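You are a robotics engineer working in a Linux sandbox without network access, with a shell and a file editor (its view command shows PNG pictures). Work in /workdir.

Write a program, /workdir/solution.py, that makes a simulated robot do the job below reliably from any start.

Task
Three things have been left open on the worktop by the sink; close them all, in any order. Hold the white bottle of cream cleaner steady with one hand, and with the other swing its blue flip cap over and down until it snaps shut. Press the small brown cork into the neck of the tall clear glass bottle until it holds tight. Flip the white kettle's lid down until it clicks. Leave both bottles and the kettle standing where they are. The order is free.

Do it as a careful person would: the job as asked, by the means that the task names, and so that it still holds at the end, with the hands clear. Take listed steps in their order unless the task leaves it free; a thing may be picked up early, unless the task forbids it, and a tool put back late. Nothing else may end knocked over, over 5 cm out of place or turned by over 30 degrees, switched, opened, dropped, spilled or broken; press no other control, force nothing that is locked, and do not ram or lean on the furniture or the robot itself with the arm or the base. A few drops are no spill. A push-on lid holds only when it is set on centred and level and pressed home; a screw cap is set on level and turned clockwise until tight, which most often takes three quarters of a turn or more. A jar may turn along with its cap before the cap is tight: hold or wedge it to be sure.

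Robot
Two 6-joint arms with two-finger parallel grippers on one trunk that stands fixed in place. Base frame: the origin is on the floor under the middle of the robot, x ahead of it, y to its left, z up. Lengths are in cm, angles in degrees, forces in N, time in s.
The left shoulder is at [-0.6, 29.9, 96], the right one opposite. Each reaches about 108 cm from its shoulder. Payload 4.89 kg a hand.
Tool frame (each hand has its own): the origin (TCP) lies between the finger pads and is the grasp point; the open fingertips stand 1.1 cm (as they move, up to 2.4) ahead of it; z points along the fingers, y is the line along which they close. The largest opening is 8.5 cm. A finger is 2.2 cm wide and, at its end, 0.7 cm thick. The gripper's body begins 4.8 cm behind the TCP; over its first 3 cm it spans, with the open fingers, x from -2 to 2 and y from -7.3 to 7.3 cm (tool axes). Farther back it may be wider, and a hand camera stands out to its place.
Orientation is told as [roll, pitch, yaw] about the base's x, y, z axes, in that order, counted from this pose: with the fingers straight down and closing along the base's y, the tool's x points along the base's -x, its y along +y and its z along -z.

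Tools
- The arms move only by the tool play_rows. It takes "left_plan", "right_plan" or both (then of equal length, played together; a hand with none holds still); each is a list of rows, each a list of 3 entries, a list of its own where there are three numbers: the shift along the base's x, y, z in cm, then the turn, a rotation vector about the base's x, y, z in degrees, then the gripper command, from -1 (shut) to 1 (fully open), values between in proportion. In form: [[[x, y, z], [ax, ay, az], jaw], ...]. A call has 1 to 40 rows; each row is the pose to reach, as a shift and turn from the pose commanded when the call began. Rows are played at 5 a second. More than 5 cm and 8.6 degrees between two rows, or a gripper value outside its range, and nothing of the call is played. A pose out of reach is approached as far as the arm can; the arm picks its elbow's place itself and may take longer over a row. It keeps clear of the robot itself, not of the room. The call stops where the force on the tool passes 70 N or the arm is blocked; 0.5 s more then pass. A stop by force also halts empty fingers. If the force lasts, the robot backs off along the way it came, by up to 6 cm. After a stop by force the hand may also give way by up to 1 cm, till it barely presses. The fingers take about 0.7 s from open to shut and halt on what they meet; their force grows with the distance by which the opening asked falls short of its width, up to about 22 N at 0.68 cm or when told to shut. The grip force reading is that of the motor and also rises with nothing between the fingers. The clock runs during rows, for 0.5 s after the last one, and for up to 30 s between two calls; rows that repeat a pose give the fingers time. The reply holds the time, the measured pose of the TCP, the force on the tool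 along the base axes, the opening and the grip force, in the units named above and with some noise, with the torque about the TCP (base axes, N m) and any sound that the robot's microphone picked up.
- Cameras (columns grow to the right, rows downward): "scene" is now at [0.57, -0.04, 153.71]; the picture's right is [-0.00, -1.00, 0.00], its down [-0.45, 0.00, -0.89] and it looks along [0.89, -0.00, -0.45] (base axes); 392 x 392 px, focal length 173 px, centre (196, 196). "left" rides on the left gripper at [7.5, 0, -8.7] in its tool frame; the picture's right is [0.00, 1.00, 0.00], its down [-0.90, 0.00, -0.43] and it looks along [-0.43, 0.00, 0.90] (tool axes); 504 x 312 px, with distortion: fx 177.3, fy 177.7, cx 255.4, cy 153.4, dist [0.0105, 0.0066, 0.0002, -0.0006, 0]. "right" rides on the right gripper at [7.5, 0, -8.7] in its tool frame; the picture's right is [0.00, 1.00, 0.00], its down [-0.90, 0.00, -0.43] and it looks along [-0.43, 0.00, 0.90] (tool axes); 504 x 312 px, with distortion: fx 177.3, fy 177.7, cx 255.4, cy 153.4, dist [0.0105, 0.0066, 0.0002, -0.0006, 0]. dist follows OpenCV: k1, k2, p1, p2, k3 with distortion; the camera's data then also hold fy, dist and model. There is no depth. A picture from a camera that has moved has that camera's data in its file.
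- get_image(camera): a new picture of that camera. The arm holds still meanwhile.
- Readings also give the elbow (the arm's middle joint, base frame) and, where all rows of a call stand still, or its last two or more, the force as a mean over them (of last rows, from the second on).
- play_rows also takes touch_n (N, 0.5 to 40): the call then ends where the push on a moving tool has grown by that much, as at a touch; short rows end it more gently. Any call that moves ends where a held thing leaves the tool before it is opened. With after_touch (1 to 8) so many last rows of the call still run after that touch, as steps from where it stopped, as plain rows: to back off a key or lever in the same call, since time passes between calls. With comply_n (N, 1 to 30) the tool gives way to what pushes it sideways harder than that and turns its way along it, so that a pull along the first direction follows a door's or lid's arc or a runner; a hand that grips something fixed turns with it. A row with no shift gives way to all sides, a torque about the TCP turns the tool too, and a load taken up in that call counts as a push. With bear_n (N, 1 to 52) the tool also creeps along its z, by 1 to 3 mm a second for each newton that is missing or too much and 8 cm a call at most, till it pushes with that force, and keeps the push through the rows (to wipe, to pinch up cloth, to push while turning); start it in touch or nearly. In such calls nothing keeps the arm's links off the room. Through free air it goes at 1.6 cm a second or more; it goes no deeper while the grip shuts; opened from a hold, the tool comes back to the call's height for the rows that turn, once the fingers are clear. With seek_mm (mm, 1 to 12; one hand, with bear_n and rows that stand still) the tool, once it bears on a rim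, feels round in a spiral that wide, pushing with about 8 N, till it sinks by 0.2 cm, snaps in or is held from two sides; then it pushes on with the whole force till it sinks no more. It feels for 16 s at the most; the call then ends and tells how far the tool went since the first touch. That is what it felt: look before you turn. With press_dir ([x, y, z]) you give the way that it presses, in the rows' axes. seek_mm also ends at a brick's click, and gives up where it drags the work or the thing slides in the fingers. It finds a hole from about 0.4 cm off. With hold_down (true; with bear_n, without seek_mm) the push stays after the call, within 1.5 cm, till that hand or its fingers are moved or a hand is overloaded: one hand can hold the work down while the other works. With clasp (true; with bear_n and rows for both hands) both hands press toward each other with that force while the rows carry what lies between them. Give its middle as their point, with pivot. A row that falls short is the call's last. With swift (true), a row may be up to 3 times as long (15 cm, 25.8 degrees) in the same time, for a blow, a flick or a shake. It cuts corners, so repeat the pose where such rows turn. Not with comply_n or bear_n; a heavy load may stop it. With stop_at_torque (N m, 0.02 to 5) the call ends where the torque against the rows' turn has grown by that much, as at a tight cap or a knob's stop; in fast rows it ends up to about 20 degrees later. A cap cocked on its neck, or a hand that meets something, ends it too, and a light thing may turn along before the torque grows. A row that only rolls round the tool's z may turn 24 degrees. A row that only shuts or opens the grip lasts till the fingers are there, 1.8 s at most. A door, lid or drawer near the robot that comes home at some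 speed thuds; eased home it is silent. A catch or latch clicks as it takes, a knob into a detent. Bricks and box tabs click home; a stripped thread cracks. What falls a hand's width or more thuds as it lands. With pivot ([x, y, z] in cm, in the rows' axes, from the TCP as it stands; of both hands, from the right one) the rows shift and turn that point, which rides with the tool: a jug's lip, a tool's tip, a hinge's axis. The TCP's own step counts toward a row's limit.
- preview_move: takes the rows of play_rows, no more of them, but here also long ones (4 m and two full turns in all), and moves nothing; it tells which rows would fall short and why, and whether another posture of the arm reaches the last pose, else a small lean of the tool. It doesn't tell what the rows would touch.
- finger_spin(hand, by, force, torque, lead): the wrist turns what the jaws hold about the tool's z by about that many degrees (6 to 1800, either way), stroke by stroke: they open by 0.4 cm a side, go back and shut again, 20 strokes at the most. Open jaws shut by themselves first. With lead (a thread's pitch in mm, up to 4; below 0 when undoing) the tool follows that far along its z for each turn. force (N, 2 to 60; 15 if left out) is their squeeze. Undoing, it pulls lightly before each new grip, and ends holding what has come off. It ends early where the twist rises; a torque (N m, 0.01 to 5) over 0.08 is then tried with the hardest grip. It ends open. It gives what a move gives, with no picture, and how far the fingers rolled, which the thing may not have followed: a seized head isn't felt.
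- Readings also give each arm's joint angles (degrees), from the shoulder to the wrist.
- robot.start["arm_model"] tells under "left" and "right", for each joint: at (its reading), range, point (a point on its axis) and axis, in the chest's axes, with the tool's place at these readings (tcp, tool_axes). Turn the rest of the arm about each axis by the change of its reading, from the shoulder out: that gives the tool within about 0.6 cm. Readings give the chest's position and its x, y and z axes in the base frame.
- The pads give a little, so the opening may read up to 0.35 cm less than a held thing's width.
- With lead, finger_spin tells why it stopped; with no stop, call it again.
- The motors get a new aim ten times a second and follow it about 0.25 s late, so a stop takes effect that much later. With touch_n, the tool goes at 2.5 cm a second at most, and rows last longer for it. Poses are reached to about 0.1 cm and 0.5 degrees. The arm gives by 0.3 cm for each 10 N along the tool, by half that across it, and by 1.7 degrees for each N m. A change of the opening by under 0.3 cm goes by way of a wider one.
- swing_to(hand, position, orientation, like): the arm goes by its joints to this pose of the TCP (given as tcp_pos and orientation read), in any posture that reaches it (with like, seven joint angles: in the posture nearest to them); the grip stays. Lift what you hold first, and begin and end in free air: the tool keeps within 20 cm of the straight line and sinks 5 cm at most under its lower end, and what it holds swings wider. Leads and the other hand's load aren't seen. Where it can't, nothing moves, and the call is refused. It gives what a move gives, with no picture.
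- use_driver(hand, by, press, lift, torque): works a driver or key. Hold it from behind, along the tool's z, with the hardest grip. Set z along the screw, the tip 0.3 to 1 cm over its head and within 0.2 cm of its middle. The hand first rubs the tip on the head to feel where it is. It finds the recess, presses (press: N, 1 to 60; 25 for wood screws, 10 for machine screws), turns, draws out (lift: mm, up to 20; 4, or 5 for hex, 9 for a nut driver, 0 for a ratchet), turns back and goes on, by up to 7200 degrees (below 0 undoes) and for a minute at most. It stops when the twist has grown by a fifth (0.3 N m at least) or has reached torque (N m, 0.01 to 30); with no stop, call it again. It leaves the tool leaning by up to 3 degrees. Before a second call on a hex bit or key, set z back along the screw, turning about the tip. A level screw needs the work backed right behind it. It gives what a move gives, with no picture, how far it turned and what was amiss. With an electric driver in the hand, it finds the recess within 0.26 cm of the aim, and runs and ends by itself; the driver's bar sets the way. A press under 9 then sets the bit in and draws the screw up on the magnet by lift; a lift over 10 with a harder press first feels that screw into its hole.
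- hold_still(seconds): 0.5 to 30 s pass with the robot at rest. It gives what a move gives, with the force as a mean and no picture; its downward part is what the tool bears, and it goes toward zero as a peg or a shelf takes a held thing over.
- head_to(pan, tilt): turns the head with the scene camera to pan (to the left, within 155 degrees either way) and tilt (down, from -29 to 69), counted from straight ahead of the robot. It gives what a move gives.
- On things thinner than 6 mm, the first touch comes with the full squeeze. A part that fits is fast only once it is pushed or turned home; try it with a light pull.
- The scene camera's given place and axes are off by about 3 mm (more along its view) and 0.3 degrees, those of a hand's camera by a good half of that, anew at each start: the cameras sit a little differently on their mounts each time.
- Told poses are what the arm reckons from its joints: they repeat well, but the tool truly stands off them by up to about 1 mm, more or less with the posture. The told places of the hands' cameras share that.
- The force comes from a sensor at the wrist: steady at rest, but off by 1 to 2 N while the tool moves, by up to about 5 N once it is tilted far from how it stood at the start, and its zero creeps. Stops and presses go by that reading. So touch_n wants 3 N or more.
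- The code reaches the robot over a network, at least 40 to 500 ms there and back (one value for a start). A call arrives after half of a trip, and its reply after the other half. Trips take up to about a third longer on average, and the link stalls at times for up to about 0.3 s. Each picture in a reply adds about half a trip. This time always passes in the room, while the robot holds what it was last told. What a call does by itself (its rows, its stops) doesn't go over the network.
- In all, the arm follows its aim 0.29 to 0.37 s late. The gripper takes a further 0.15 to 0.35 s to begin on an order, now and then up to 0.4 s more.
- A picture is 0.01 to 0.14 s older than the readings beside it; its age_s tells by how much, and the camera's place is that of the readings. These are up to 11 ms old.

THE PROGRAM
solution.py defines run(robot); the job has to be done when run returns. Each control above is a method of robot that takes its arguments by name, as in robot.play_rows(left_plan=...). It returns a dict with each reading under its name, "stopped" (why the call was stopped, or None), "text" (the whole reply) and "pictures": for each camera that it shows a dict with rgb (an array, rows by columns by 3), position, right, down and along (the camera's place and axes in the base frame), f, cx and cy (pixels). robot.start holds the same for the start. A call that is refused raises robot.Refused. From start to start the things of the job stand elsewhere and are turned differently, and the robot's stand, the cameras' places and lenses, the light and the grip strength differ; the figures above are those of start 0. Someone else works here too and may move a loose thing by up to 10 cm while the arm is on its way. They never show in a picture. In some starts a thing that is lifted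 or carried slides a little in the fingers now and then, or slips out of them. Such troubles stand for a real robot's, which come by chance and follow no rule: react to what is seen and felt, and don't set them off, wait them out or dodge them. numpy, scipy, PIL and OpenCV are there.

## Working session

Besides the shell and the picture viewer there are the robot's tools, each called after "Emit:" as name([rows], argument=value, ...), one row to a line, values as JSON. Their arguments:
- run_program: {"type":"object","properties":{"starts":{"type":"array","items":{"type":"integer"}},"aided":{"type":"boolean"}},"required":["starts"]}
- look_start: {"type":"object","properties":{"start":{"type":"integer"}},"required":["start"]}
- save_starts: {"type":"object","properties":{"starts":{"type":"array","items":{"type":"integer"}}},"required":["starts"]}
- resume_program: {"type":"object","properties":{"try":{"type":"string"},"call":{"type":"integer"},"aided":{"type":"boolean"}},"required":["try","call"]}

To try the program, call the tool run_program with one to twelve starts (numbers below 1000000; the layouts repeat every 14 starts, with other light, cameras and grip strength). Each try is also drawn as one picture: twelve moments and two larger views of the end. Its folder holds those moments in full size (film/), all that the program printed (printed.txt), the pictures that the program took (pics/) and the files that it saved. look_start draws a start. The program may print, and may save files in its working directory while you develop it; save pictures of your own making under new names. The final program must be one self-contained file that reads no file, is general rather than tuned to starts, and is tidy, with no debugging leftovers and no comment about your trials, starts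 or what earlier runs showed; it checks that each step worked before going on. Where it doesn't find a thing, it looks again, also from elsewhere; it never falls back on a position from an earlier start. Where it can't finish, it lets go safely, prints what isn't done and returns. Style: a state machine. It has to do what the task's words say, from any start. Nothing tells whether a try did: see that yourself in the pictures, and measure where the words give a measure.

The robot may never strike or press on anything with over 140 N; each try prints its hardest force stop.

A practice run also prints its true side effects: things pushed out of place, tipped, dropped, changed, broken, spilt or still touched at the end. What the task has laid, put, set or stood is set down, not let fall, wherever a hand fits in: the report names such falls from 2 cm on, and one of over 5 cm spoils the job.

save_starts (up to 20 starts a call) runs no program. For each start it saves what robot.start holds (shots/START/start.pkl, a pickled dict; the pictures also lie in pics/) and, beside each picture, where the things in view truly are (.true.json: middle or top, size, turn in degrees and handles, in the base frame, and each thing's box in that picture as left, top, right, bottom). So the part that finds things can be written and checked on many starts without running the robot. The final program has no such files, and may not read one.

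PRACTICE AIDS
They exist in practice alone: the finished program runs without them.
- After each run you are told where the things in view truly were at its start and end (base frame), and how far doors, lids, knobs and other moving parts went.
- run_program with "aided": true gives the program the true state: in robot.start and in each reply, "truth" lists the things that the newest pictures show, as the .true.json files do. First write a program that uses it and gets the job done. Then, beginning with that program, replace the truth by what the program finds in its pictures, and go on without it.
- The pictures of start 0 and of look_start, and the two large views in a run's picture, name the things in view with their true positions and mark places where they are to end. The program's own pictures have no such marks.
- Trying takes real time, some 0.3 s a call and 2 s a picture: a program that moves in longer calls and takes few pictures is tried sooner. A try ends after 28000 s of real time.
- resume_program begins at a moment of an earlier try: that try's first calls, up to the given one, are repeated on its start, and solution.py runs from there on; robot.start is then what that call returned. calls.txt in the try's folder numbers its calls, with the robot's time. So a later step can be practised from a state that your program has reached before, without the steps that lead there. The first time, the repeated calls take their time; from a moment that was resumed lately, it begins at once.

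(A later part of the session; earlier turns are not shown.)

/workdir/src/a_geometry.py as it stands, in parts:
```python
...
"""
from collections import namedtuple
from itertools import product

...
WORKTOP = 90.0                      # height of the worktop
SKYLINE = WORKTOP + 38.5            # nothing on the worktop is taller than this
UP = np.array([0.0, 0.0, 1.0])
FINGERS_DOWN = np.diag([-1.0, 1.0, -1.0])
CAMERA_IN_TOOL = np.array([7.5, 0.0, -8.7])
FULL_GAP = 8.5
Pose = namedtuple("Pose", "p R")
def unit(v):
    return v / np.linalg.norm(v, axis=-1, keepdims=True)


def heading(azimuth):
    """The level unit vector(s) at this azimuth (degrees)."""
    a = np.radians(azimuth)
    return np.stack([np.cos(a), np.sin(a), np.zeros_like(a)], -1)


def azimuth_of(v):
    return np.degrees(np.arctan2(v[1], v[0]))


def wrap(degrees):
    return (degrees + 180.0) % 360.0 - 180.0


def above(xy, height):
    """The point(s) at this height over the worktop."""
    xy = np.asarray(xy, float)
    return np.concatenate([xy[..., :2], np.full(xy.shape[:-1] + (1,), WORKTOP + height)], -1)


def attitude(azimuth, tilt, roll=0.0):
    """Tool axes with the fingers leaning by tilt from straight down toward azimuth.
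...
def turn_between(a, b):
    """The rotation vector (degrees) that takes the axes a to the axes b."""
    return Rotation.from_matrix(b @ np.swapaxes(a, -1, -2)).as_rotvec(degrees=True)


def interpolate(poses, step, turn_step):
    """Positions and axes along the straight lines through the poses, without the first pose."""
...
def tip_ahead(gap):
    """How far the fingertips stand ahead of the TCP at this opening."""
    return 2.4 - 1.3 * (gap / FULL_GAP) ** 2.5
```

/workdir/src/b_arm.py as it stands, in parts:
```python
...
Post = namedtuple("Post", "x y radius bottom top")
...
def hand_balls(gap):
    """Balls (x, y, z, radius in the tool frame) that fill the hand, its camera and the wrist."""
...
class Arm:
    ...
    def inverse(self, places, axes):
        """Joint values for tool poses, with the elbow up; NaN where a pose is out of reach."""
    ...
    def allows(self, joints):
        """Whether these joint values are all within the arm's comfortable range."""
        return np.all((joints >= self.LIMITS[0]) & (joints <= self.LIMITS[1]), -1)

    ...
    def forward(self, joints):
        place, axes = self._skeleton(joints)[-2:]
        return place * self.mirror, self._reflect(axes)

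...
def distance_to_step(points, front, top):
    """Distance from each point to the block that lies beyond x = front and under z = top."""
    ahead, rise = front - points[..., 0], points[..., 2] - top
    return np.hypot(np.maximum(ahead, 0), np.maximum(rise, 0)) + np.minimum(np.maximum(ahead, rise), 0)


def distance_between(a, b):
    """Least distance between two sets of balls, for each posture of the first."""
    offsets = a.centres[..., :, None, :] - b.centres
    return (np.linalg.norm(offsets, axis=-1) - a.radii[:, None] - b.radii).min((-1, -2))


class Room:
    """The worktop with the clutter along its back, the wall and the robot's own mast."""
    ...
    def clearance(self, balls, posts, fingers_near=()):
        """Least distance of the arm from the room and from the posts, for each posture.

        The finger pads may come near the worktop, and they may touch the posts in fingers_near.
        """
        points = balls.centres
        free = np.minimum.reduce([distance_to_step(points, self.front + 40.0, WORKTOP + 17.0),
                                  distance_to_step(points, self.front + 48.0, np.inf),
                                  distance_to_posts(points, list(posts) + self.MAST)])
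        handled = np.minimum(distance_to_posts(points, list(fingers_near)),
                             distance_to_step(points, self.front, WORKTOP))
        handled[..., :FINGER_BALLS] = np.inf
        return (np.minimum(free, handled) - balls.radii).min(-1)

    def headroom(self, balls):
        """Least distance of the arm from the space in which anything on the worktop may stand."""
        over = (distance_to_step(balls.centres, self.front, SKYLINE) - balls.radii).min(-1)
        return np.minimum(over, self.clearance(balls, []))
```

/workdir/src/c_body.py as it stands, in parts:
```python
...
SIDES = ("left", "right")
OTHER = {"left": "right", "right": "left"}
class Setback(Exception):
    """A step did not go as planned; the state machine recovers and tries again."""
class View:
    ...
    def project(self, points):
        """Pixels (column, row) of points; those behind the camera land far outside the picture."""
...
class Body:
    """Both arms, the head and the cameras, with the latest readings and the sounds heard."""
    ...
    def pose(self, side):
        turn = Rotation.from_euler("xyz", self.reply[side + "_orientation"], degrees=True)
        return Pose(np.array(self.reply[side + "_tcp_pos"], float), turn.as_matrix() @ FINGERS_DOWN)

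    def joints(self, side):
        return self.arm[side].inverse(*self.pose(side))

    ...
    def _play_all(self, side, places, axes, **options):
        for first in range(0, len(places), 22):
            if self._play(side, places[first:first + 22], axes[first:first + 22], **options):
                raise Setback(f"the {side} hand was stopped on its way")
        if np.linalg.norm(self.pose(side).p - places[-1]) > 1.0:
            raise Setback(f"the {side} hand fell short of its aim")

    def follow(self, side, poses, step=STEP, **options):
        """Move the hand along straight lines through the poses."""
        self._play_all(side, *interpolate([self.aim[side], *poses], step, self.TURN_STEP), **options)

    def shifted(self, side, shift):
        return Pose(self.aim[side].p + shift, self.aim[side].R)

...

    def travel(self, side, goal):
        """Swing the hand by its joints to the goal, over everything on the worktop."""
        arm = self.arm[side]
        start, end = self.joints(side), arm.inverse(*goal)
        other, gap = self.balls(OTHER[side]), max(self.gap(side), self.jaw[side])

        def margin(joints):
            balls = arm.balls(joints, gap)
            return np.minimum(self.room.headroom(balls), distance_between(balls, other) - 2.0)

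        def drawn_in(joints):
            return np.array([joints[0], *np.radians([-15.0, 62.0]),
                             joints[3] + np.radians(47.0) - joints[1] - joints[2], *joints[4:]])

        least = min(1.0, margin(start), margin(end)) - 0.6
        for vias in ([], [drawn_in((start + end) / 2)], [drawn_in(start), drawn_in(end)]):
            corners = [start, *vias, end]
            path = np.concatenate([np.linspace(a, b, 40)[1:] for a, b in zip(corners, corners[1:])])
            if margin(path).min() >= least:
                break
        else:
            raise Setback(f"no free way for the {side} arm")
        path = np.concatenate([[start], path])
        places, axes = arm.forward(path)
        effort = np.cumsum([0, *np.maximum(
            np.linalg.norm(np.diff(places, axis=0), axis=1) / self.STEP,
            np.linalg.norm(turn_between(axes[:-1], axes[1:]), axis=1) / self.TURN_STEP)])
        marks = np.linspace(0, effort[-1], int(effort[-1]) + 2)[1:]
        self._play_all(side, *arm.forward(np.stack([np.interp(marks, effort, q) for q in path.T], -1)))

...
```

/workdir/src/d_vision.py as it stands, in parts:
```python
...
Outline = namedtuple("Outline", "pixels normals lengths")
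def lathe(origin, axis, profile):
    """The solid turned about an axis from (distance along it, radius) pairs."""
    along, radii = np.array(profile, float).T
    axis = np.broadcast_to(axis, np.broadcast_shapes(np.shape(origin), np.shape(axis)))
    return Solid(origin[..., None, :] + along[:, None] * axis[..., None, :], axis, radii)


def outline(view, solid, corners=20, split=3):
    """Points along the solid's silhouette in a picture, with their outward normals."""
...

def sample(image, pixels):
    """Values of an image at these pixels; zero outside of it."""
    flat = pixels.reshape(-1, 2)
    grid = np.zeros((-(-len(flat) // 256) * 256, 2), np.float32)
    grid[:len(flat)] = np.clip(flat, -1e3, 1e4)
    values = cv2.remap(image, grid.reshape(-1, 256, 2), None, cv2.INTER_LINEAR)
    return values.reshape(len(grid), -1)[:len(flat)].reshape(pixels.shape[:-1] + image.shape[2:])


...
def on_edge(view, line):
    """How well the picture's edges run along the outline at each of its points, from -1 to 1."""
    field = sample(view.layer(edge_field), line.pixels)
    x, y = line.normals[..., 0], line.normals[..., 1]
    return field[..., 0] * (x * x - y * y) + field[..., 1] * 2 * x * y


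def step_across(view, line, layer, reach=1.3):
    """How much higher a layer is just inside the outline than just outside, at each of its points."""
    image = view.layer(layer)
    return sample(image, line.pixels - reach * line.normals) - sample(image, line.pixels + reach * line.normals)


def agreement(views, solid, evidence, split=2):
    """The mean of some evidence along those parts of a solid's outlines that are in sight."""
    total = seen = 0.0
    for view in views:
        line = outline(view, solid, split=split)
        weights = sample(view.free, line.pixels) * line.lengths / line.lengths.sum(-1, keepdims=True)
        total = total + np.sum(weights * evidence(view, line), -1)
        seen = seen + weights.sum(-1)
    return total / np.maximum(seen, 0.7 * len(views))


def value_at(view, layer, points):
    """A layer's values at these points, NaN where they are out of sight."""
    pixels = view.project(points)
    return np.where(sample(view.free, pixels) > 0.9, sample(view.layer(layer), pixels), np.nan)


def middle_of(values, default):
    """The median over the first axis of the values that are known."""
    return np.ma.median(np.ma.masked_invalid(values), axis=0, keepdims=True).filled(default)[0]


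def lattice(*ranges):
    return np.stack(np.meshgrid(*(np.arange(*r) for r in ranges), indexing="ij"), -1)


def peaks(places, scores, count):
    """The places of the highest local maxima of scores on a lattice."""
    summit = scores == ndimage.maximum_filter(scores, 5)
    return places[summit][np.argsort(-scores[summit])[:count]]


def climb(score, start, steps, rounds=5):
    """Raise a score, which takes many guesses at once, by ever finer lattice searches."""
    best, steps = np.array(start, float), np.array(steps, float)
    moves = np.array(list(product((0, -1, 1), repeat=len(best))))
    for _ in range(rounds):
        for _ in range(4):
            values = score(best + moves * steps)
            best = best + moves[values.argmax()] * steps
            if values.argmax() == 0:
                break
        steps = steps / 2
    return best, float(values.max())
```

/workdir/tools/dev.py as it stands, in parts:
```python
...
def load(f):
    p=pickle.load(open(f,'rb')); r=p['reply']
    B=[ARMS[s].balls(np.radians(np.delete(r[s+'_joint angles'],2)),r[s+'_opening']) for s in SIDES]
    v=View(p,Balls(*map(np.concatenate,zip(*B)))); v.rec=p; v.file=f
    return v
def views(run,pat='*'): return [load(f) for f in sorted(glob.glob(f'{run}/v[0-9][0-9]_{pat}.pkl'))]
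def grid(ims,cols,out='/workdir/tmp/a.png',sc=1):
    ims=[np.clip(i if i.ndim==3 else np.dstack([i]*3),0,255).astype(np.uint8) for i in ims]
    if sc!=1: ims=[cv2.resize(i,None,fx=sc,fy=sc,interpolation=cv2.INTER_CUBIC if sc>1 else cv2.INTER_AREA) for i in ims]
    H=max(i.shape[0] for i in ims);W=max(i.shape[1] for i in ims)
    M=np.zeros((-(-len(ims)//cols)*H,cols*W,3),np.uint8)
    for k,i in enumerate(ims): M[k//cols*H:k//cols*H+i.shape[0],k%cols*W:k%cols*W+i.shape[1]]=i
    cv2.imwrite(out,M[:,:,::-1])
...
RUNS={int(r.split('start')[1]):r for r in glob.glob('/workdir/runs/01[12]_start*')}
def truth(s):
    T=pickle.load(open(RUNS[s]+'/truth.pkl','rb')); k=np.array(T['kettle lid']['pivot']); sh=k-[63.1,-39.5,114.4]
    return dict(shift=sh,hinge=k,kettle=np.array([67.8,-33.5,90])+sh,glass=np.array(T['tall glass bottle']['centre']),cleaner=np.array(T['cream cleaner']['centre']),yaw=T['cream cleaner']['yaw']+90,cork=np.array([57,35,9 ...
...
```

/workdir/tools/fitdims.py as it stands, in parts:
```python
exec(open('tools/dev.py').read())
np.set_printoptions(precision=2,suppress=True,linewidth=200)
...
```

View /workdir/start0/pics/000_scene.png

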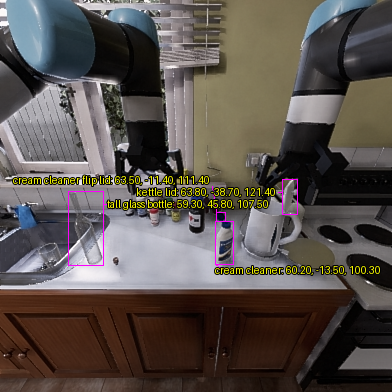

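```bash
cd /workdir; python - <<'E'
import re
p='src/b_arm.py'; s=open(p).read()
s=s.replace("distance_to_step(points, self.front + 40.0, WORKTOP + 17.0)","distance_to_step(points, self.front + 36.0, WORKTOP + 20.5)")
open(p,'w').write(s)

p='src/c_body.py'; s=open(p).read()
a=s.index("    def travel(self, side, goal):")
s=s[:a]+'''    def settle(self, side, place):
        """Bring the hand's measured position as near to a place as the arm can."""
        for _ in range(3):
            error = place - self.pose(side).p
            if np.linalg.norm(error) < 0.05:
                break
            self.follow(side, [self.shifted(side, error)], step=1.5)

    def route(self, side, start, end, other):
        """Joint values that lead from start to end over everything on the worktop, or None."""
        arm = self.arm[side]

        def margin(joints):
            balls = arm.balls(joints, FULL_GAP)
            return np.minimum(self.room.headroom(balls), distance_between(balls, other) - 2.0)

        def drawn_in(joints):
            return np.array([joints[0], *np.radians([-15.0, 62.0]),
                             joints[3] + np.radians(47.0) - joints[1] - joints[2], *joints[4:]])

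        least = min(1.0, margin(start), margin(end)) - 0.6
        for vias in ([], [drawn_in((start + end) / 2)], [drawn_in(end)], [drawn_in(start), drawn_in(end)]):
            corners = [start, *vias, end]
            path = np.concatenate([[start]] + [np.linspace(a, b, 30)[1:] for a, b in zip(corners, corners[1:])])
            if margin(path).min() >= least:
                return path
        return None

    def travel(self, side, goal):
        """Swing the hand by its joints to the goal, over everything on the worktop."""
        arm = self.arm[side]
        path = self.route(side, self.joints(side), arm.inverse(*goal), self.balls(OTHER[side]))
        if path is None:
            raise Setback(f"there is no free way for the {side} arm")
        places, axes = arm.forward(path)
        effort = np.cumsum([0, *np.maximum(
            np.linalg.norm(np.diff(places, axis=0), axis=1) / self.STEP,
            np.linalg.norm(turn_between(axes[:-1], axes[1:]), axis=1) / self.TURN_STEP)])
        marks = np.linspace(0, effort[-1], int(effort[-1]) + 2)[1:]
        self._play_all(side, *arm.forward(np.stack([np.interp(marks, effort, q) for q in path.T], -1)))

    def rest(self, side):
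        """The hand's resting pose, out of the other arm's way."""
        return Pose(np.array([34.0, 52.0, SKYLINE + 12.0]) * self.arm[side].mirror, FINGERS_DOWN)

    def park(self, side):
        if np.linalg.norm(self.pose(side).p - self.rest(side).p) > 1.0:
            self.travel(side, self.rest(side))


'''
open(p,'w').write(s)

p='src/d_vision.py'; s=open(p).read()
a=s.index("def agreement("); b=s.index("def value_at(")
s=s[:a]+'''def agreement(views, solids, evidence, split=2):
    """The mean of some evidence along those parts of the solids' outline that are in sight."""
    total = seen = 0.0
    for view in views:
        line = joint_outline(view, solids, split)
        weights = sample(view.free, line.pixels) * line.lengths / line.lengths.sum(-1, keepdims=True)
        total = total + np.sum(weights * evidence(view, line), -1)
        seen = seen + weights.sum(-1)
    return total / np.maximum(seen, 0.7 * len(views))


'''+s[b:]
a=s.index("def sample(")
s=s[:a]+'''def joint_outline(view, solids, split):
    """The silhouette of solids that are joined; points that lie inside of it get no length."""
    lines = [outline(view, solid, split=split) for solid in solids]
    lengths = [line.lengths for line in lines]
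    for (i, line), (_, cover) in permutations(enumerate(lines), 2):
        beyond = (line.pixels @ np.swapaxes(cover.normals, -1, -2)
                  - np.sum(cover.pixels * cover.normals, -1)[..., None, :])
        lengths[i] = lengths[i] * np.clip(beyond.max(-1) + 0.5, 0, 1)
    return Outline(np.concatenate([line.pixels for line in lines], -2),
                   np.concatenate([line.normals for line in lines], -2), np.concatenate(lengths, -1))


'''+s[a:]
s=s.replace("moves = np.array(list(product((0, -1, 1), repeat=len(best))))","moves = np.array(list(product(*((0, -1, 1) if step else (0,) for step in steps))))")
open(p,'w').write(s)
p='src/a_geometry.py'; s=open(p).read()
s=s.replace("from itertools import product","from itertools import permutations, product")
s=s.replace('''    return 2.4 - 1.3 * (gap / FULL_GAP) ** 2.5
''','''    return 2.4 - 1.3 * (gap / FULL_GAP) ** 2.5


def leading_edge(axes, push):
    """From the TCP to the lower edge of the shut fingertips that leads in the level direction push."""
    corners = np.array([(x, y, tip_ahead(0.0)) for x in (-1.1, 1.1) for y in (-0.7, 0.7)]) @ axes.T
    lowest = corners[corners[:, 2] < corners[:, 2].min() + 0.25].mean(0)
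    return lowest + push * ((corners @ push).max() - lowest @ push)
''')
open(p,'w').write(s)
E
cat > src/e_things.py <<'E'
# ---------------------------------------------------------------------------------------------
# The things of the job
# ---------------------------------------------------------------------------------------------

def find_worktop_front(views):
    """The x of the line where the dark cupboard fronts give way to the white worktop."""
    places = lattice((25.0, 62.0, 0.25), (-25.0, 45.0, 2.0))
    light = middle_of(np.array([value_at(view, lightness, above(places, 0.0)) for view in views]), -1.0)
    rise = ndimage.gaussian_filter1d(np.median(light, axis=1), 3.0, order=1)
    return float(places[rise.argmax(), 0, 0]) - 1.5


class Thing:
    """Something on the worktop.  Its state is x, y and, for most, an azimuth and an angle.

    A subclass gives match, which scores states against views, and guesses, which picks the
    states to start from on a lattice of places.
    """

    def __init__(self, state, score):
        self.state, self.score = np.array(state, float), score

    @property
    def place(self):
        return above(self.state, 0.0)

    @property
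    def sure(self):
        return self.score >= self.SURE

    @classmethod
    def fit(cls, views, start):
        return cls(*climb(lambda states: cls.match(views, states), start, cls.STEPS))

    @classmethod
    def find(cls, views, low, high):
        """The best fit within the rectangle that has these corners."""
        places = lattice((low[0], high[0], cls.SPACING), (low[1], high[1], cls.SPACING))
        return max((cls.fit(views, start) for start in cls.guesses(views, places)), key=lambda thing: thing.score)

    def distance(self, other):
        return np.linalg.norm(self.place - other.place)

    def in_sight(self, view):
        points = above(self.state + np.zeros((3, 1)), 0.0) + np.outer(self.SIGHT_HEIGHTS, UP)
        return sample(view.free, view.project(points)).min() > 0.9


class GlassBottle(Thing):
    NAME = "glass bottle"
    HEIGHT = 35.0
    BODY = [(0.3, 3.0), (20.3, 2.87), (22.1, 2.3), (24.0, 1.0)]
    NECK = [(24.0, 1.0), (34.8, 1.05)]
    SIGHT_HEIGHTS = (0.0, 12.0, 24.0)
    SPACING, STEPS, SURE = 0.8, (0.4, 0.4), 0.4

    @classmethod
    def match(cls, views, states):
        foot = above(states, 0.0)
        return (0.75 * agreement(views, [lathe(foot, UP, cls.BODY)], on_edge, split=4)
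                + 0.25 * agreement(views, [lathe(foot, UP, cls.NECK)], on_edge, split=4))

    @classmethod
    def guesses(cls, views, places):
        return peaks(places, cls.match(views, places), 4)

    def posts(self):
        x, y = self.state
        return [Post(x, y, 3.0, WORKTOP, WORKTOP + 20.5), Post(x, y, 2.4, WORKTOP, WORKTOP + 22.5),
                Post(x, y, 1.4, WORKTOP, WORKTOP + self.HEIGHT)]


class Cleaner(Thing):
    """The azimuth points from the bottle's axis to the hinge; the angle is how far the cap is open."""

    NAME = "cream cleaner"
    HINGE_OUT, HINGE_HEIGHT, OPEN_ANGLE = 2.0, 20.7, 150.0
    LID_OUT, CAP_TOP = 2.0, 21.5
    THICKNESS = 4.6
    COLLAR = [(19.1, 1.85), (20.3, 1.85)]
    LID = [(0.0, 1.8), (0.8, 1.8)]
    SIGHT_HEIGHTS = (19.0, 20.5, 22.0)
    SPACING, STEPS, SURE = 0.5, (0.4, 0.4, 8.0, 8.0), 0.4

    @classmethod
    def hinge(cls, states):
        return above(states, cls.HINGE_HEIGHT) + cls.HINGE_OUT * heading(states[..., 2])

    @classmethod
    def lid(cls, states):
        back, angle = heading(states[..., 2]), np.radians(states[..., 3, None])
        along = -np.cos(angle) * back + np.sin(angle) * UP
        return lathe(cls.hinge(states) + cls.LID_OUT * along, np.sin(angle) * back + np.cos(angle) * UP, cls.LID)

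    @classmethod
    def match(cls, views, states):
        def blue_edge(view, line):
            return 0.6 * step_across(view, line, blueness) + 0.4 * on_edge(view, line)

        return agreement(views, [lathe(above(states, 0.0), UP, cls.COLLAR), cls.lid(states)], blue_edge)

    @classmethod
    def guesses(cls, views, places):
        blue = middle_of(np.array([value_at(view, blueness, above(places, 20.3)) for view in views]), 0.0)
        for spot, (back, angle) in product(peaks(places, ndimage.gaussian_filter(blue, 2.0), 3),
                                           ((0.0, cls.OPEN_ANGLE), (2.0, cls.OPEN_ANGLE),
                                            (3.8, cls.OPEN_ANGLE), (0.5, 60.0))):
            states = np.array([(*(spot - back * heading(turn)[:2]), turn, angle) for turn in range(0, 360, 15)])
            yield states[cls.match(views, states).argmax()]

    def body_posts(self):
        wide = heading(self.state[2] + 90.0)
        return [Post(*(self.place + side * 1.7 * wide)[:2], 2.3, WORKTOP, WORKTOP + 16.5) for side in (1, -1)]

    def cap_posts(self):
        x, y, z = self.lid(self.state).centres.mean(0)
        return [Post(*self.state[:2], 2.0, WORKTOP, WORKTOP + self.CAP_TOP), Post(x, y, 2.0, z - 1.3, z + 1.3)]

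    def posts(self):
        return self.body_posts() + self.cap_posts()


class Kettle(Thing):
    """The azimuth points from the handle to the spout; the angle is how far the lid is open."""

    NAME = "kettle"
    HINGE_BACK, HINGE_HEIGHT, OPEN_ANGLE = 7.6, 24.4, 82.0
    BODY = [(2.0, 7.9), (24.2, 7.15)]
    RIM = [(24.2, 7.15)]
    BASE = [(1.8, 7.9), (2.3, 8.0)]
    LID = [(-0.25, 6.4), (0.15, 6.7), (0.5, 5.8)]
    LID_OUT, KNOB_HEIGHT = 6.8, 2.75
    SIGHT_HEIGHTS = (5.0, 15.0, 25.0)
    SPACING, STEPS, SURE = 1.2, (0.6, 0.6, 5.0, 0.0), 0.3

    @classmethod
    def hinge(cls, states):
        return above(states, cls.HINGE_HEIGHT) - cls.HINGE_BACK * heading(states[..., 2])

    @classmethod
    def lid(cls, states):
        ahead, angle = heading(states[..., 2]), np.radians(states[..., 3, None])
        along = np.cos(angle) * ahead + np.sin(angle) * UP
        return lathe(cls.hinge(states) + cls.LID_OUT * along, np.cos(angle) * UP - np.sin(angle) * ahead, cls.LID)

    @classmethod
    def match_body(cls, views, states):
        return np.mean([agreement(views, [lathe(above(states, 0.0), UP, profile)], on_edge)
                        for profile in (cls.BODY, cls.RIM, cls.BASE)], 0)

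    @classmethod
    def match_lid(cls, views, states):
        return agreement(views, [cls.lid(states)], on_edge)

    @classmethod
    def match(cls, views, states):
        return 0.6 * cls.match_body(views, states) + 0.4 * cls.match_lid(views, states)

    @classmethod
    def guesses(cls, views, places):
        for spot in peaks(places, cls.match_body(views, places), 4):
            spot = climb(lambda states: cls.match_body(views, states), spot, cls.STEPS[:2], 3)[0]
            states = np.array([(*spot, turn, cls.OPEN_ANGLE) for turn in range(0, 360, 6)])
            yield states[cls.match_lid(views, states).argmax()]

    def body_posts(self):
        ahead = heading(self.state[2])
        return [Post(*(self.place + out * ahead)[:2], radius, WORKTOP, WORKTOP + 25.5)
                for out, radius in ((0.0, 8.0), (7.5, 2.5), (-10.5, 3.0))]

    def posts(self):
        middle, across = self.lid(self.state).centres[0], heading(self.state[2] + 90.0)
        top = middle[2] + self.KNOB_HEIGHT + 4.5 * np.sin(np.radians(self.state[3]))
        return self.body_posts() + [Post(*(middle + out * across)[:2], 3.0, WORKTOP, top) for out in (-4, 0, 4)]


class Cork(Thing):
    """The azimuth and the angle (up from level) give the way from its head to its stem."""

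    NAME = "cork"
    RADIUS, HALF_HEAD, STEM_END = 1.14, 1.07, 2.42
    HEAD = [(-HALF_HEAD, RADIUS), (HALF_HEAD, RADIUS)]
    STEM = [(HALF_HEAD, 0.6), (STEM_END, 0.6)]
    UPRIGHT, LYING, UPSIDE_DOWN = -90.0, 0.0, 90.0
    SIGHT_HEIGHTS = (0.5, 1.5, 2.5)
    SPACING, STEPS, SURE = 0.5, (0.3, 0.3, 15.0, 0.0), 0.28

    @classmethod
    def middle(cls, states):
        """The middle of the head."""
        level = np.interp(states[..., 3], (cls.UPRIGHT, cls.LYING, cls.UPSIDE_DOWN),
                          (cls.STEM_END, cls.RADIUS, cls.HALF_HEAD))
        return above(states, 0.0) + level[..., None] * UP

    @classmethod
    def stem(cls, states):
        angle = np.radians(states[..., 3, None])
        return np.cos(angle) * heading(states[..., 2]) + np.sin(angle) * UP

    @classmethod
    def match_pose(cls, views, middles, stems):
        def brown_edge(view, line):
            return 0.6 * step_across(view, line, corkness) + 0.4 * on_edge(view, line)

        return agreement(views, [lathe(middles, stems, cls.HEAD), lathe(middles, stems, cls.STEM)], brown_edge)

    @classmethod
    def match(cls, views, states):
        return cls.match_pose(views, cls.middle(states), cls.stem(states))

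    @classmethod
    def guesses(cls, views, places):
        brown = middle_of(np.array([value_at(view, corkness, above(places, 1.6)) for view in views]), 0.0)
        ring = np.abs(np.linalg.norm(lattice((-7, 8, 1), (-7, 8, 1)), axis=-1) - 6) < 0.6
        lone = ndimage.gaussian_filter(brown, 1.0) - ndimage.maximum_filter(brown, footprint=ring)
        for spot in peaks(places, lone, 3):
            lying = np.array([(*spot, turn, cls.LYING) for turn in range(0, 360, 20)])
            yield from ((*spot, 0.0, cls.UPRIGHT), lying[cls.match(views, lying).argmax()],
                        (*spot, 0.0, cls.UPSIDE_DOWN))

    def posts(self):
        return [Post(*self.state[:2], self.RADIUS, WORKTOP, self.middle(self.state)[2] + self.RADIUS)]


E
cat > tools/t1.py <<'E'
exec(open('tools/dev.py').read())
np.set_printoptions(precision=2,suppress=True,linewidth=220)
for s in sorted(RUNS):
    T=truth(s); V=views(RUNS[s]); S=V[:5]; t0=time.time()
    fr=find_worktop_front(S); lo,hi=(fr+2,-62),(fr+44,62)
    G=GlassBottle.find(S,lo,hi)
    c=Cleaner.find(S,lo,hi); c1=Cleaner.fit(V[6:7],c.state)
    k=Kettle.find(S,lo,hi); k1=Kettle.fit(V[5:6],k.state)
    K=Cork.find(S,lo,hi); K1=Cork.fit(V[9:],K.state)
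    print(s,'G %.2f'%G.score,'cork',K.state[:2]-T['cork'][:2],K.state[3],'%.2f %.2f'%(K.score,K1.score),'C',c.state[:2]-T['cleaner'][:2],'%.0f %.0f %.2f'%(wrap(c.state[2]-T['yaw']),c.state[3],c.score),c1.state[:2]-T['cleaner'][:2],'%.0f %.0f %.2f'%(wrap(c1.state[2]-T['yaw']),c1.state[3],c1.score),'K %.0f %.2f'%(wrap(k.state[2]-52),k.score),'%.1fs'%(time.time()-t0))
E
python tools/t1.py; python -c "
import pickle;d=pickle.load(open('/workdir/shots/0/start.pkl','rb'));print(d['arm_model']['left']['range'])"
```

```text
0 G 0.55 cork [-0.3   0.03] -90.0 0.45 0.54 C [-0.13  0.17] -0 152 0.63 [-0.28 -0.05] 0 158 0.87 K 1 0.41 3.3s
1 G 0.55 cork [ 0.09 -0.56] -90.0 0.31 0.41 C [-0.05 -0.17] 2 138 0.67 [-0.02 -0.22] 0 176 0.82 K 5 0.47 3.2s
2 G 0.62 cork [-0.46 -0.41] -90.0 0.36 0.43 C [-0.25 -0.2 ] 2 150 0.56 [-0.3  -0.12] -1 168 0.79 K 4 0.44 3.4s
3 G 0.59 cork [-0.04 -0.37] -90.0 0.44 0.38 C [ 0.05 -0.02] -2 150 0.70 [-0.22 -0.05] -0 136 0.78 K 4 0.46 3.6s
4 G 0.62 cork [-0.27 -0.06] -90.0 0.41 0.42 C [-0.15  0.1 ] 1 146 0.62 [-0.18  0.03] 0 139 0.74 K 4 0.45 3.3s
5 G 0.57 cork [-0.07  0.16] -90.0 0.41 0.45 C [0.1  0.23] 0 150 0.65 [0.05 0.23] 0 132 0.64 K 4 0.45 3.4s
6 G 0.49 cork [-0.07 -0.3 ] -90.0 0.43 0.48 C [-0.02 -0.02] -1 144 0.70 [ 0.   -0.17] -2 132 0.58 K 3 0.48 3.6s
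7 G 0.54 cork [-0.09  0.13] -90.0 0.41 0.44 C [0.02 0.05] 2 138 0.69 [-0.27 -0.02] 0 146 0.81 K 3 0.48 3.3s
8 G 0.58 cork [-0.3  -0.11] -90.0 0.35 0.39 C [ 0.05 -0.07] 1 154 0.58 [0.08 0.  ] 0 177 0.83 K 3 0.46 3.8s
9 G 0.65 cork [-0.21 -0.09] -90.0 0.48 0.52 C [-0.05  0.12] -0 148 0.64 [-0.1  0.1] 0 150 0.81 K 4 0.46 3.5s
10 G 0.58 cork [-0.07 -0.28] -90.0 0.44 0.43 C [ 0.12 -0.14] 0 152 0.67 [0.15 0.06] -0 138 0.75 K 2 0.47 3.6s
11 G 0.61 cork [-0.52 -0.26] -90.0 0.42 0.42 C [-0.33 -0.19] -2 144 0.61 [ 0.19 -0.02] 1 152 0.76 K 2 0.45 3.5s
12 G 0.51 cork [-0.18 -0.31] -90.0 0.42 0.42 C [-0.12 -0.22] -1 150 0.71 [-0.15 -0.22] -1 137 0.82 K 4 0.43 3.5s
13 G 0.69 cork [-0.2  -0.24] -90.0 0.44 0.44 C [-0.09 -0.02] 0 144 0.68 [-0.07 -0.17] -1 150 0.84 K 3 0.49 3.4s
[[-170.0, 170.0], [-95.0, 112.0], [0.0, 0.0], [2.0, 164.0], [-66.0, 273.0], [-170.0, 170.0], [-175.0, 175.0]]
```

```bash
cd /workdir; cat > src/f_plans.py <<'E'
# ---------------------------------------------------------------------------------------------
# Planning: for each step, the arm and the attitude that keep clearest of everything else
# ---------------------------------------------------------------------------------------------

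# descent leads from over the skyline to the first pose of the work
Plan = namedtuple("Plan", "cost side descent work")


def lid_path(kettle):
    """Places for the fingertips' leading edge that push the kettle's lid over from behind."""
    ahead, hinge = heading(kettle.state[2]), Kettle.hinge(kettle.state)
    angles = np.radians([Kettle.OPEN_ANGLE, Kettle.OPEN_ANGLE, 65.0, 50.0, 35.0, 22.0])[:, None]
    behind = np.array([5.0, 1.0, 1.0, 1.0, 1.3, 2.0])[:, None]
    return (hinge + 12.0 * (np.cos(angles) * ahead + np.sin(angles) * UP)
            + behind * (np.cos(angles) * UP - np.sin(angles) * ahead))


def cap_path(cleaner, run_up):
    """Places for the fingertips' leading edge that swing the flip cap over.

    The finger starts run_up behind the open cap, lifts it by its rim till it stands upright
    and then bears on its top.
    """
    back, hinge = heading(cleaner.state[2]), Cleaner.hinge(cleaner.state)
    marks = []
    for angle in np.radians([Cleaner.OPEN_ANGLE, 135, 120, 105, 90, 75, 60, 45, 30, 20, 10]):
        radius, dip = (3.9, 1.1) if angle >= np.pi / 2 else (3.4 - 0.6 * angle / (np.pi / 2), 0.0)
        marks.append(hinge + (0.9 * np.sin(angle) - radius * np.cos(angle)) * back
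                     + (radius * np.sin(angle) + 0.9 * np.cos(angle) - dip) * UP)
    return np.array([marks[0] + run_up * back, *marks])


def pushing(places, axes, push):
    """The tool poses that put the shut fingertips' leading edge at these places."""
    return [Pose(place - leading_edge(axes, push), axes) for place in places]


def cork_in_tool(axes):
    """Where the middle of an upright cork's head is to sit in the fingers, in the tool's frame."""
    ahead = unit(axes[:, 2] * [1, 1, 0])
    return np.array([-1.1, 0.0, tip_ahead(2 * Cork.RADIUS)]) + (0.3 * ahead + 0.72 * UP) @ axes


def holding(middle, axes, held):
    """The tool pose at which the point held (in the tool's frame) is at middle."""
    return Pose(middle - axes @ held, axes)


class Planner:
    AMPLE, LEAST = 2.5, 0.5         # clearances that are wished for and that are needed
    CORK_GAP = 5.0

    def __init__(self, body, things):
        self.body, self.things = body, things

    def posts(self, *without):
        return [post for kind, thing in self.things.items() if kind not in without for post in thing.posts()]

    def resting(self, side):
        return self.body.arm[side].inverse(*self.body.rest(side))

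    def bearing(self, side, place):
        arm = self.body.arm[side]
        return azimuth_of(place - arm.base * arm.mirror)

    def rate(self, side, poses, gap, posts, near=(), other=None):
        """What it costs, in clearance missed, to move along the poses; infinite if it can't be done."""
        arm = self.body.arm[side]
        joints = arm.inverse(*interpolate([poses[0], *poses], 2.0, 7.5))
        if not arm.allows(joints).all():
            return np.inf
        balls = arm.balls(joints, gap)
        clear = self.body.room.clearance(balls, posts, near)
        if other is not None:
            clear = np.minimum(clear, distance_between(balls, other) - 2.0)
        missed = np.maximum(self.AMPLE - clear, 0)
        return missed.max() ** 2 + 0.1 * np.sum(missed ** 2) + (100.0 if clear.min() < self.LEAST else 0.0)

    def way_up(self, side, start, gap, posts, near=(), other=None):
        """The cost and the poses of the best way from start to over the skyline."""
        arm = self.body.arm[side]
        hand = hand_balls(gap)
        inward = self.bearing(side, start.p) + 180.0
        best = (np.inf, [start])
        for (back, slant), turn in product(((0, 0), (0, 0.4), (5, 0), (5, 0.4), (0, 0.9), (10, 0.4)), (0, 70, -70)):
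            extra = 0.03 * back + 0.3 * slant
            if extra >= best[0] or (turn and not slant):
                continue
            corner = Pose(start.p - back * start.R[:, 2], start.R)
            rise = max(0.0, SKYLINE + 1.2 - (corner.p[2] + hand[:, :3] @ start.R[2] - hand[:, 3]).min())
            poses = [start, corner, Pose(corner.p + rise * (UP + slant * heading(inward + turn)), start.R)]
            cost = extra + self.rate(side, poses, gap, posts, near, other)
            if cost < best[0] and self.body.room.headroom(arm.balls(arm.inverse(*poses[-1]), gap)) > 0:
                best = (cost, poses)
        return best

    def ranked(self, options, gap, posts, near=(), other=None, on_the_way=()):
        """Plans from (cost, side, work) options, the cheapest first.

        The fingers may touch the posts in near; those in on_the_way only bar the descent.
        """
        heap = [(cost + self.rate(side, work, gap, posts, near, other), number, side, None, work)
                for number, (cost, side, work) in enumerate(options)]
        heapq.heapify(heap)
        while heap and heap[0][0] < 100.0:
            cost, number, side, descent, work = heapq.heappop(heap)
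            if descent is None:
                extra, ascent = self.way_up(side, work[0], gap, [*posts, *on_the_way], near, other)
                heapq.heappush(heap, (cost + extra, number, side, ascent[::-1], work))
                continue
            beside = self.body.arm[OTHER[side]].balls(self.resting(OTHER[side]), FULL_GAP) if other is None else other
            if self.body.route(side, self.resting(side), self.body.arm[side].inverse(*descent[0]), beside) is not None:
                yield Plan(cost, side, descent, work)

    @staticmethod
    def first(plans, purpose):
        for plan in plans:
            return plan
        raise Setback(f"there is no free way to {purpose}")

    def overlook(self, place, away=0.0, sides=SIDES):
        """The side and the pose from which a hand's camera looks down on a place, from away short of it."""
        options = []
        for side, tilt, short, turn in product(sides, (0, 12, 24), (0, 6, 12, 20), (0, -25, 25)):
            arm, bearing = self.body.arm[side], self.bearing(side, place)
            axes = attitude(bearing + turn, tilt)
            camera = above(place - (away + short) * heading(bearing), SKYLINE - WORKTOP + 12.5)
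            pose = Pose(camera - axes @ CAMERA_IN_TOOL, axes)
            joints = arm.inverse(*pose)
            if arm.allows(joints) and self.body.room.headroom(arm.balls(joints, FULL_GAP)) > 0.5:
                options.append((short + 0.05 * (tilt + abs(turn) + abs(bearing)), side, pose))
        return self.first(sorted(options, key=lambda option: option[0]), "look from above")[1:]

    def lid_flip(self):
        kettle = self.things[Kettle]
        azimuth, places = kettle.state[2], lid_path(kettle)
        options = [(0.02 * tilt + 0.004 * abs(self.bearing(side, kettle.place)), side,
                    pushing(places, attitude(azimuth + turn, tilt, roll), heading(azimuth)))
                   for side, (turn, tilt), roll in product(SIDES, ((0, 0), (0, 20), (0, 40), (90, 25), (-90, 25)),
                                                           (0, 90, -90, 180))]
        plans = self.ranked(options, 0.0, self.posts(Kettle), kettle.body_posts())
        return self.first(plans, "the kettle's lid")

    def cap_swings(self, side, other):
        cleaner = self.things[Cleaner]
        azimuth = cleaner.state[2]
        leans = [(0, 0), (180, 15), (180, 30)] + list(product((90, -90), (15, 30, 45)))
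        options = [(0.02 * tilt + (0.3 if roll % 180 != turn % 180 else 0.0) + 1.5 - run_up, side,
                    pushing(cap_path(cleaner, run_up), attitude(azimuth + turn, tilt, roll), -heading(azimuth)))
                   for (turn, tilt), roll, run_up in product(leans, (0, 90, -90, 180), (1.5, 0.8))]
        return self.ranked(options, 0.0, self.posts(Cleaner), cleaner.posts(), other)

    def cleaner_hold(self):
        """The plans for the hand that holds the cleaner and for the one that swings its cap."""
        cleaner = self.things[Cleaner]
        options = []
        for side, turn, tilt, roll, height in product(SIDES, (90, -90), (60, 48, 72, 36), (0, 180), (10.0, 13.0)):
            azimuth = cleaner.state[2] + turn
            axes = attitude(azimuth, tilt, roll)
            grasp = above(cleaner.place - (1.5 + max(0, 60 - tilt) / 12) * heading(azimuth), height)
            options.append((0.02 * abs(tilt - 60) + 0.1 * (height - 10.0), side,
                            [Pose(grasp - 6.0 * axes[:, 2], axes), Pose(grasp, axes)]))
        pairs = []
        for hold in self.ranked(options, FULL_GAP, self.posts()):
            if pairs and hold.cost > pairs[0][0] - 0.5:
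                break
            arm = self.body.arm[hold.side]
            swing = next(self.cap_swings(OTHER[hold.side], arm.balls(arm.inverse(*hold.work[-1]), FULL_GAP)), None)
            if swing:
                pairs = sorted([*pairs, (hold.cost + swing.cost, hold, swing)], key=lambda pair: pair[0])
        return self.first(pairs, "hold the cleaner")[1:]

    def cork_insertions(self, side, tilt, held):
        """Plans that bring a held cork to just short of the bottle's mouth, over it and into it."""
        bottle = self.things[GlassBottle]
        seat = above(bottle.place, GlassBottle.HEIGHT + Cork.HALF_HEAD)
        options = []
        for turn in range(-80, 81, 10):
            azimuth = self.bearing(side, bottle.place) + turn
            axes = attitude(azimuth, tilt, 180.0)
            middles = (seat + 3.0 * UP - 3.6 * heading(azimuth), seat + 3.0 * UP, seat)
            options.append((0.01 * abs(abs(turn) - 35), side, [holding(middle, axes, held) for middle in middles]))
        return self.ranked(options, self.CORK_GAP, self.posts(GlassBottle, Cork), bottle.posts())

    def cork_pick(self):
        """The plan for taking the upright cork in a grip with which it can be put into the bottle."""
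        cork = self.things[Cork]
        middle, options = Cork.middle(cork.state), []
        for side, tilt in product(SIDES, (36, 45, 27, 54)):
            held = cork_in_tool(attitude(0.0, tilt, 180.0))
            insertion = next(self.cork_insertions(side, tilt, held), None)
            for turn in range(-80, 81, 10) if insertion else ():
                axes = attitude(self.bearing(side, middle) + turn, tilt, 180.0)
                cost = insertion.cost + 0.04 * abs(tilt - 36) + 0.01 * abs(abs(turn) - 35)
                options.append((cost + 0.004 * abs(self.bearing(side, middle)), side,
                                [holding(middle + rise * UP, axes, held) for rise in (4.0, 0.0)]))
        return self.first(self.ranked(options, self.CORK_GAP, self.posts(Cork)), "the cork")


E
sed -i 's/^from collections import namedtuple/import heapq\nfrom collections import namedtuple/' src/a_geometry.py
cat > tools/t2.py <<'E'
exec(open('tools/dev.py').read())
np.set_printoptions(precision=1,suppress=True,linewidth=220)
class FR: start=_d
def world(s):
    T=truth(s); b=Body(FR); b.room=Room(43+T['shift'][0])
    th={Kettle:Kettle([*T['kettle'][:2],52,82],1),Cleaner:Cleaner([*T['cleaner'][:2],T['yaw'],150],1),GlassBottle:GlassBottle(T['glass'][:2],1),Cork:Cork([*T['cork'][:2],0,-90],1)}
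    return b,th,Planner(b,th)
def desc(p):
    R=p.work[0].R; z=R[:,2]; tilt=np.degrees(np.arccos(np.clip(-z[2],-1,1))); az=azimuth_of(z) if tilt>1 else 0
    roll=np.degrees(Rotation.from_matrix(attitude(az,tilt).T@R).as_rotvec()[2])
    return '%s c%.1f az%.0f t%.0f r%.0f %s'%(p.side[0],p.cost,az,tilt,roll,p.descent[0].p-p.work[0].p)
def tryit(f):
    t=time.time()
    try: r=f(); r=' | '.join(map(desc,[r] if isinstance(r,Plan) else r))
    except Setback as e: r='FAIL '+str(e)
    return r+' %.1fs'%(time.time()-t)
if __name__=='__main__':
  for s in sorted(RUNS):
    b,th,P=world(s)
    k=tryit(P.lid_flip); th[Kettle].state[3]=0
    print(s,'K',k,'\n   C',tryit(P.cleaner_hold),'\n   cork',tryit(P.cork_pick))
E
python tools/t2.py
```

```text
0 K r c0.0 az0 t0 r-52 [0.  0.  2.9] 0.0s 
   C l c1.1 az-58 t72 r0 [ 0.   0.  35.2] | r c0.7 az-148 t15 r0 [-15.   -8.1  19. ] 0.2s 
   cork l c0.1 az22 t36 r180 [ 0.   0.  33.7] 0.1s
1 K r c0.0 az0 t0 r-52 [0.  0.  2.9] 0.0s 
   C FAIL there is no free way to hold the cleaner 0.3s 
   cork l c0.1 az-48 t36 r180 [ 0.   0.  33.7] 0.2s
2 K r c0.0 az0 t0 r-52 [0.  0.  2.9] 0.0s 
   C r c1.5 az-42 t48 r-0 [ 0.   0.  24.7] | l c0.7 az-132 t15 r-0 [-13.9   9.9  19. ] 1.4s 
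   cork l c0.8 az-72 t45 r180 [ 0.   0.  33.7] 0.2s
3 K r c0.0 az0 t0 r-52 [0.  0.  2.9] 0.0s 
   C r c1.4 az87 t36 r0 [ 0.   0.  23.3] | l c0.7 az177 t15 r0 [-13.9   9.9  19. ] 1.0s 
   cork l c0.1 az-48 t36 r180 [ 0.   0.  33.7] 0.1s
4 K r c0.0 az0 t0 r-52 [0.  0.  2.9] 0.0s 
   C l c1.4 az-109 t36 r0 [ 0.   0.  23.3] | r c0.4 az-19 t15 r0 [ 0.  0. 19.] 0.2s 
   cork l c0.1 az-38 t36 r180 [ 0.   0.  33.7] 0.2s
5 K r c0.0 az0 t0 r-52 [0.  0.  2.9] 0.0s 
   C r c1.1 az85 t72 r0 [ 0.   0.  35.2] | l c0.4 az-5 t15 r-0 [ 0.  0. 19.] 0.2s 
   cork l c0.1 az28 t36 r180 [ 0.   0.  33.7] 0.1s
6 K r c0.0 az0 t0 r-52 [0.  0.  2.9] 0.0s 
   C l c1.1 az-116 t72 r0 [ 0.   0.  35.2] | r c8.8 az64 t45 r0 [-1.5 -3.2 18.8] 7.0s 
   cork l c0.2 az-53 t36 r180 [ 0.   0.  33.7] 0.2s
7 K r c0.0 az0 t0 r-52 [0.  0.  2.9] 0.0s 
   C FAIL there is no free way to hold the cleaner 0.5s 
   cork l c0.1 az-48 t36 r180 [ 0.   0.  33.7] 0.2s
8 K r c0.0 az0 t0 r-52 [0.  0.  2.9] 0.0s 
   C l c1.4 az-89 t36 r0 [ 0.   0.  23.3] | r c0.5 az-179 t15 r-0 [-5.8  4.9 19. ] 0.7s 
   cork l c0.1 az-48 t36 r180 [ 0.   0.  33.7] 0.2s
9 K r c0.0 az0 t0 r-52 [0.  0.  2.9] 0.0s 
   C l c1.3 az21 t72 r-0 [ 0.   0.  35.2] | r c9.8 az21 t15 r0 [-1.2 -0.5 19. ] 3.1s 
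   cork l c0.1 az-42 t36 r180 [ 0.   0.  33.7] 0.1s
10 K r c0.0 az0 t0 r-52 [0.  0.  2.9] 0.0s 
   C l c1.4 az-11 t36 r0 [ 0.   0.  23.3] | r c0.4 az79 t15 r180 [ 0.  0. 19.] 0.6s 
   cork l c0.2 az-55 t36 r180 [ 0.   0.  33.7] 0.2s
11 K r c0.0 az0 t0 r-52 [0.  0.  2.9] 0.0s 
   C r c1.1 az6 t72 r0 [ 0.   0.  35.2] | l c2.0 az6 t15 r90 [-13.2  10.9  19. ] 1.5s 
   cork l c0.1 az-48 t36 r180 [ 0.   0.  33.7] 0.2s
12 K r c0.0 az0 t0 r-52 [0.  0.  2.9] 0.0s 
   C l c1.1 az2 t72 r-0 [ 0.   0.  35.2] | r c0.4 az92 t15 r-0 [ 0.  0. 19.] 0.2s 
   cork l c0.5 az-88 t36 r180 [ 0.   0.  33.7] 0.2s
13 K r c0.0 az0 t0 r-52 [0.  0.  2.9] 0.0s 
   C r c1.9 az130 t36 r0 [-17.9 -10.9  23.3] | l c0.7 az-140 t15 r0 [-15.1   7.9  19. ] 0.3s 
   cork l c0.1 az-42 t36 r180 [ 0.   0.  33.7] 0.2s
```

```bash
cd /workdir; ls runs/00[3-9]_start0/*.pkl runs/010_start0/*.pkl | tr '\n' ' '; python - <<'E'
import pickle,json,glob
T=pickle.load(open('runs/011_start0/truth.pkl','rb'))
for k,v in T.items(): print(k,{a:b for a,b in v.items() if a not in('name','box')})
E
```

```text
runs/003_start0/v01_left.pkl runs/003_start0/v02_left.pkl runs/003_start0/v03_left.pkl runs/003_start0/v04_left.pkl runs/003_start0/v05_left.pkl runs/003_start0/v06_left.pkl runs/003_start0/v07_right.pkl runs/003_start0/v08_right.pkl runs/003_start0/v09_right.pkl runs/003_start0/v10_right.pkl runs/003_start0/v11_right.pkl runs/003_start0/v12_scene.pkl runs/004_start0/v01_left.pkl runs/004_start0/v02_left.pkl runs/004_start0/v03_left.pkl runs/004_start0/v04_left.pkl runs/004_start0/v05_left.pkl runs/004_start0/v06_left.pkl runs/004_start0/v07_left.pkl runs/004_start0/v08_left.pkl runs/004_start0/v09_left.pkl runs/004_start0/v10_left.pkl runs/004_start0/v11_left.pkl runs/004_start0/v12_left.pkl runs/004_start0/v13_left.pkl runs/004_start0/v14_left.pkl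 runs/007_start0/v01_right.pkl runs/007_start0/v02_left.pkl runs/007_start0/v03_left.pkl runs/007_start0/v04_left.pkl runs/007_start0/v05_right.pkl runs/007_start0/v06_right.pkl runs/008_start0/v01_right.pkl cream cleaner {'centre': [60.2, -13.5, 100.3], 'size': [8.0, 4.6, 20.5], 'yaw': -58.0, 'tilt': 0, 'foot_top_z': [90.0, 110.5]}
cream cleaner flip lid {'centre': [63.5, -11.4, 111.4], 'handles': [[65.0, -10.5, 112.7]], 'moves': 'turns', 'axis': [-0.53, 0.85, 0.0], 'pivot': [61.9, -12.4, 110.7], 'now': 150.0, 'shut_open': [0.0, 150.0]}
tall glass bottle {'centre': [59.3, 45.8, 107.5], 'size': [6.0, 5.9, 35.0], 'yaw': -180.0, 'tilt': 0, 'foot_top_z': [90.0, 125.0]}
kettle lid {'centre': [63.8, -38.7, 121.4], 'handles': [[62.5, -40.3, 123.8]], 'moves': 'turns', 'axis': [0.79, -0.62, 0.0], 'pivot': [63.1, -39.5, 114.4], 'now': 81.9, 'shut_open': [0.0, 82.0]}ls: cannot access 'runs/010_start0/*.pkl': No such file or directory
```

```bash
cd /workdir; python - <<'E'
exec(open('tools/dev.py').read())
ims=[pickle.load(open(f'runs/007_start0/{f}.pkl','rb'))['rgb'] for f in ('v02_left','v04_left','v05_right','v06_right')]
grid(ims,2)
E
```

```text
(no output)
```

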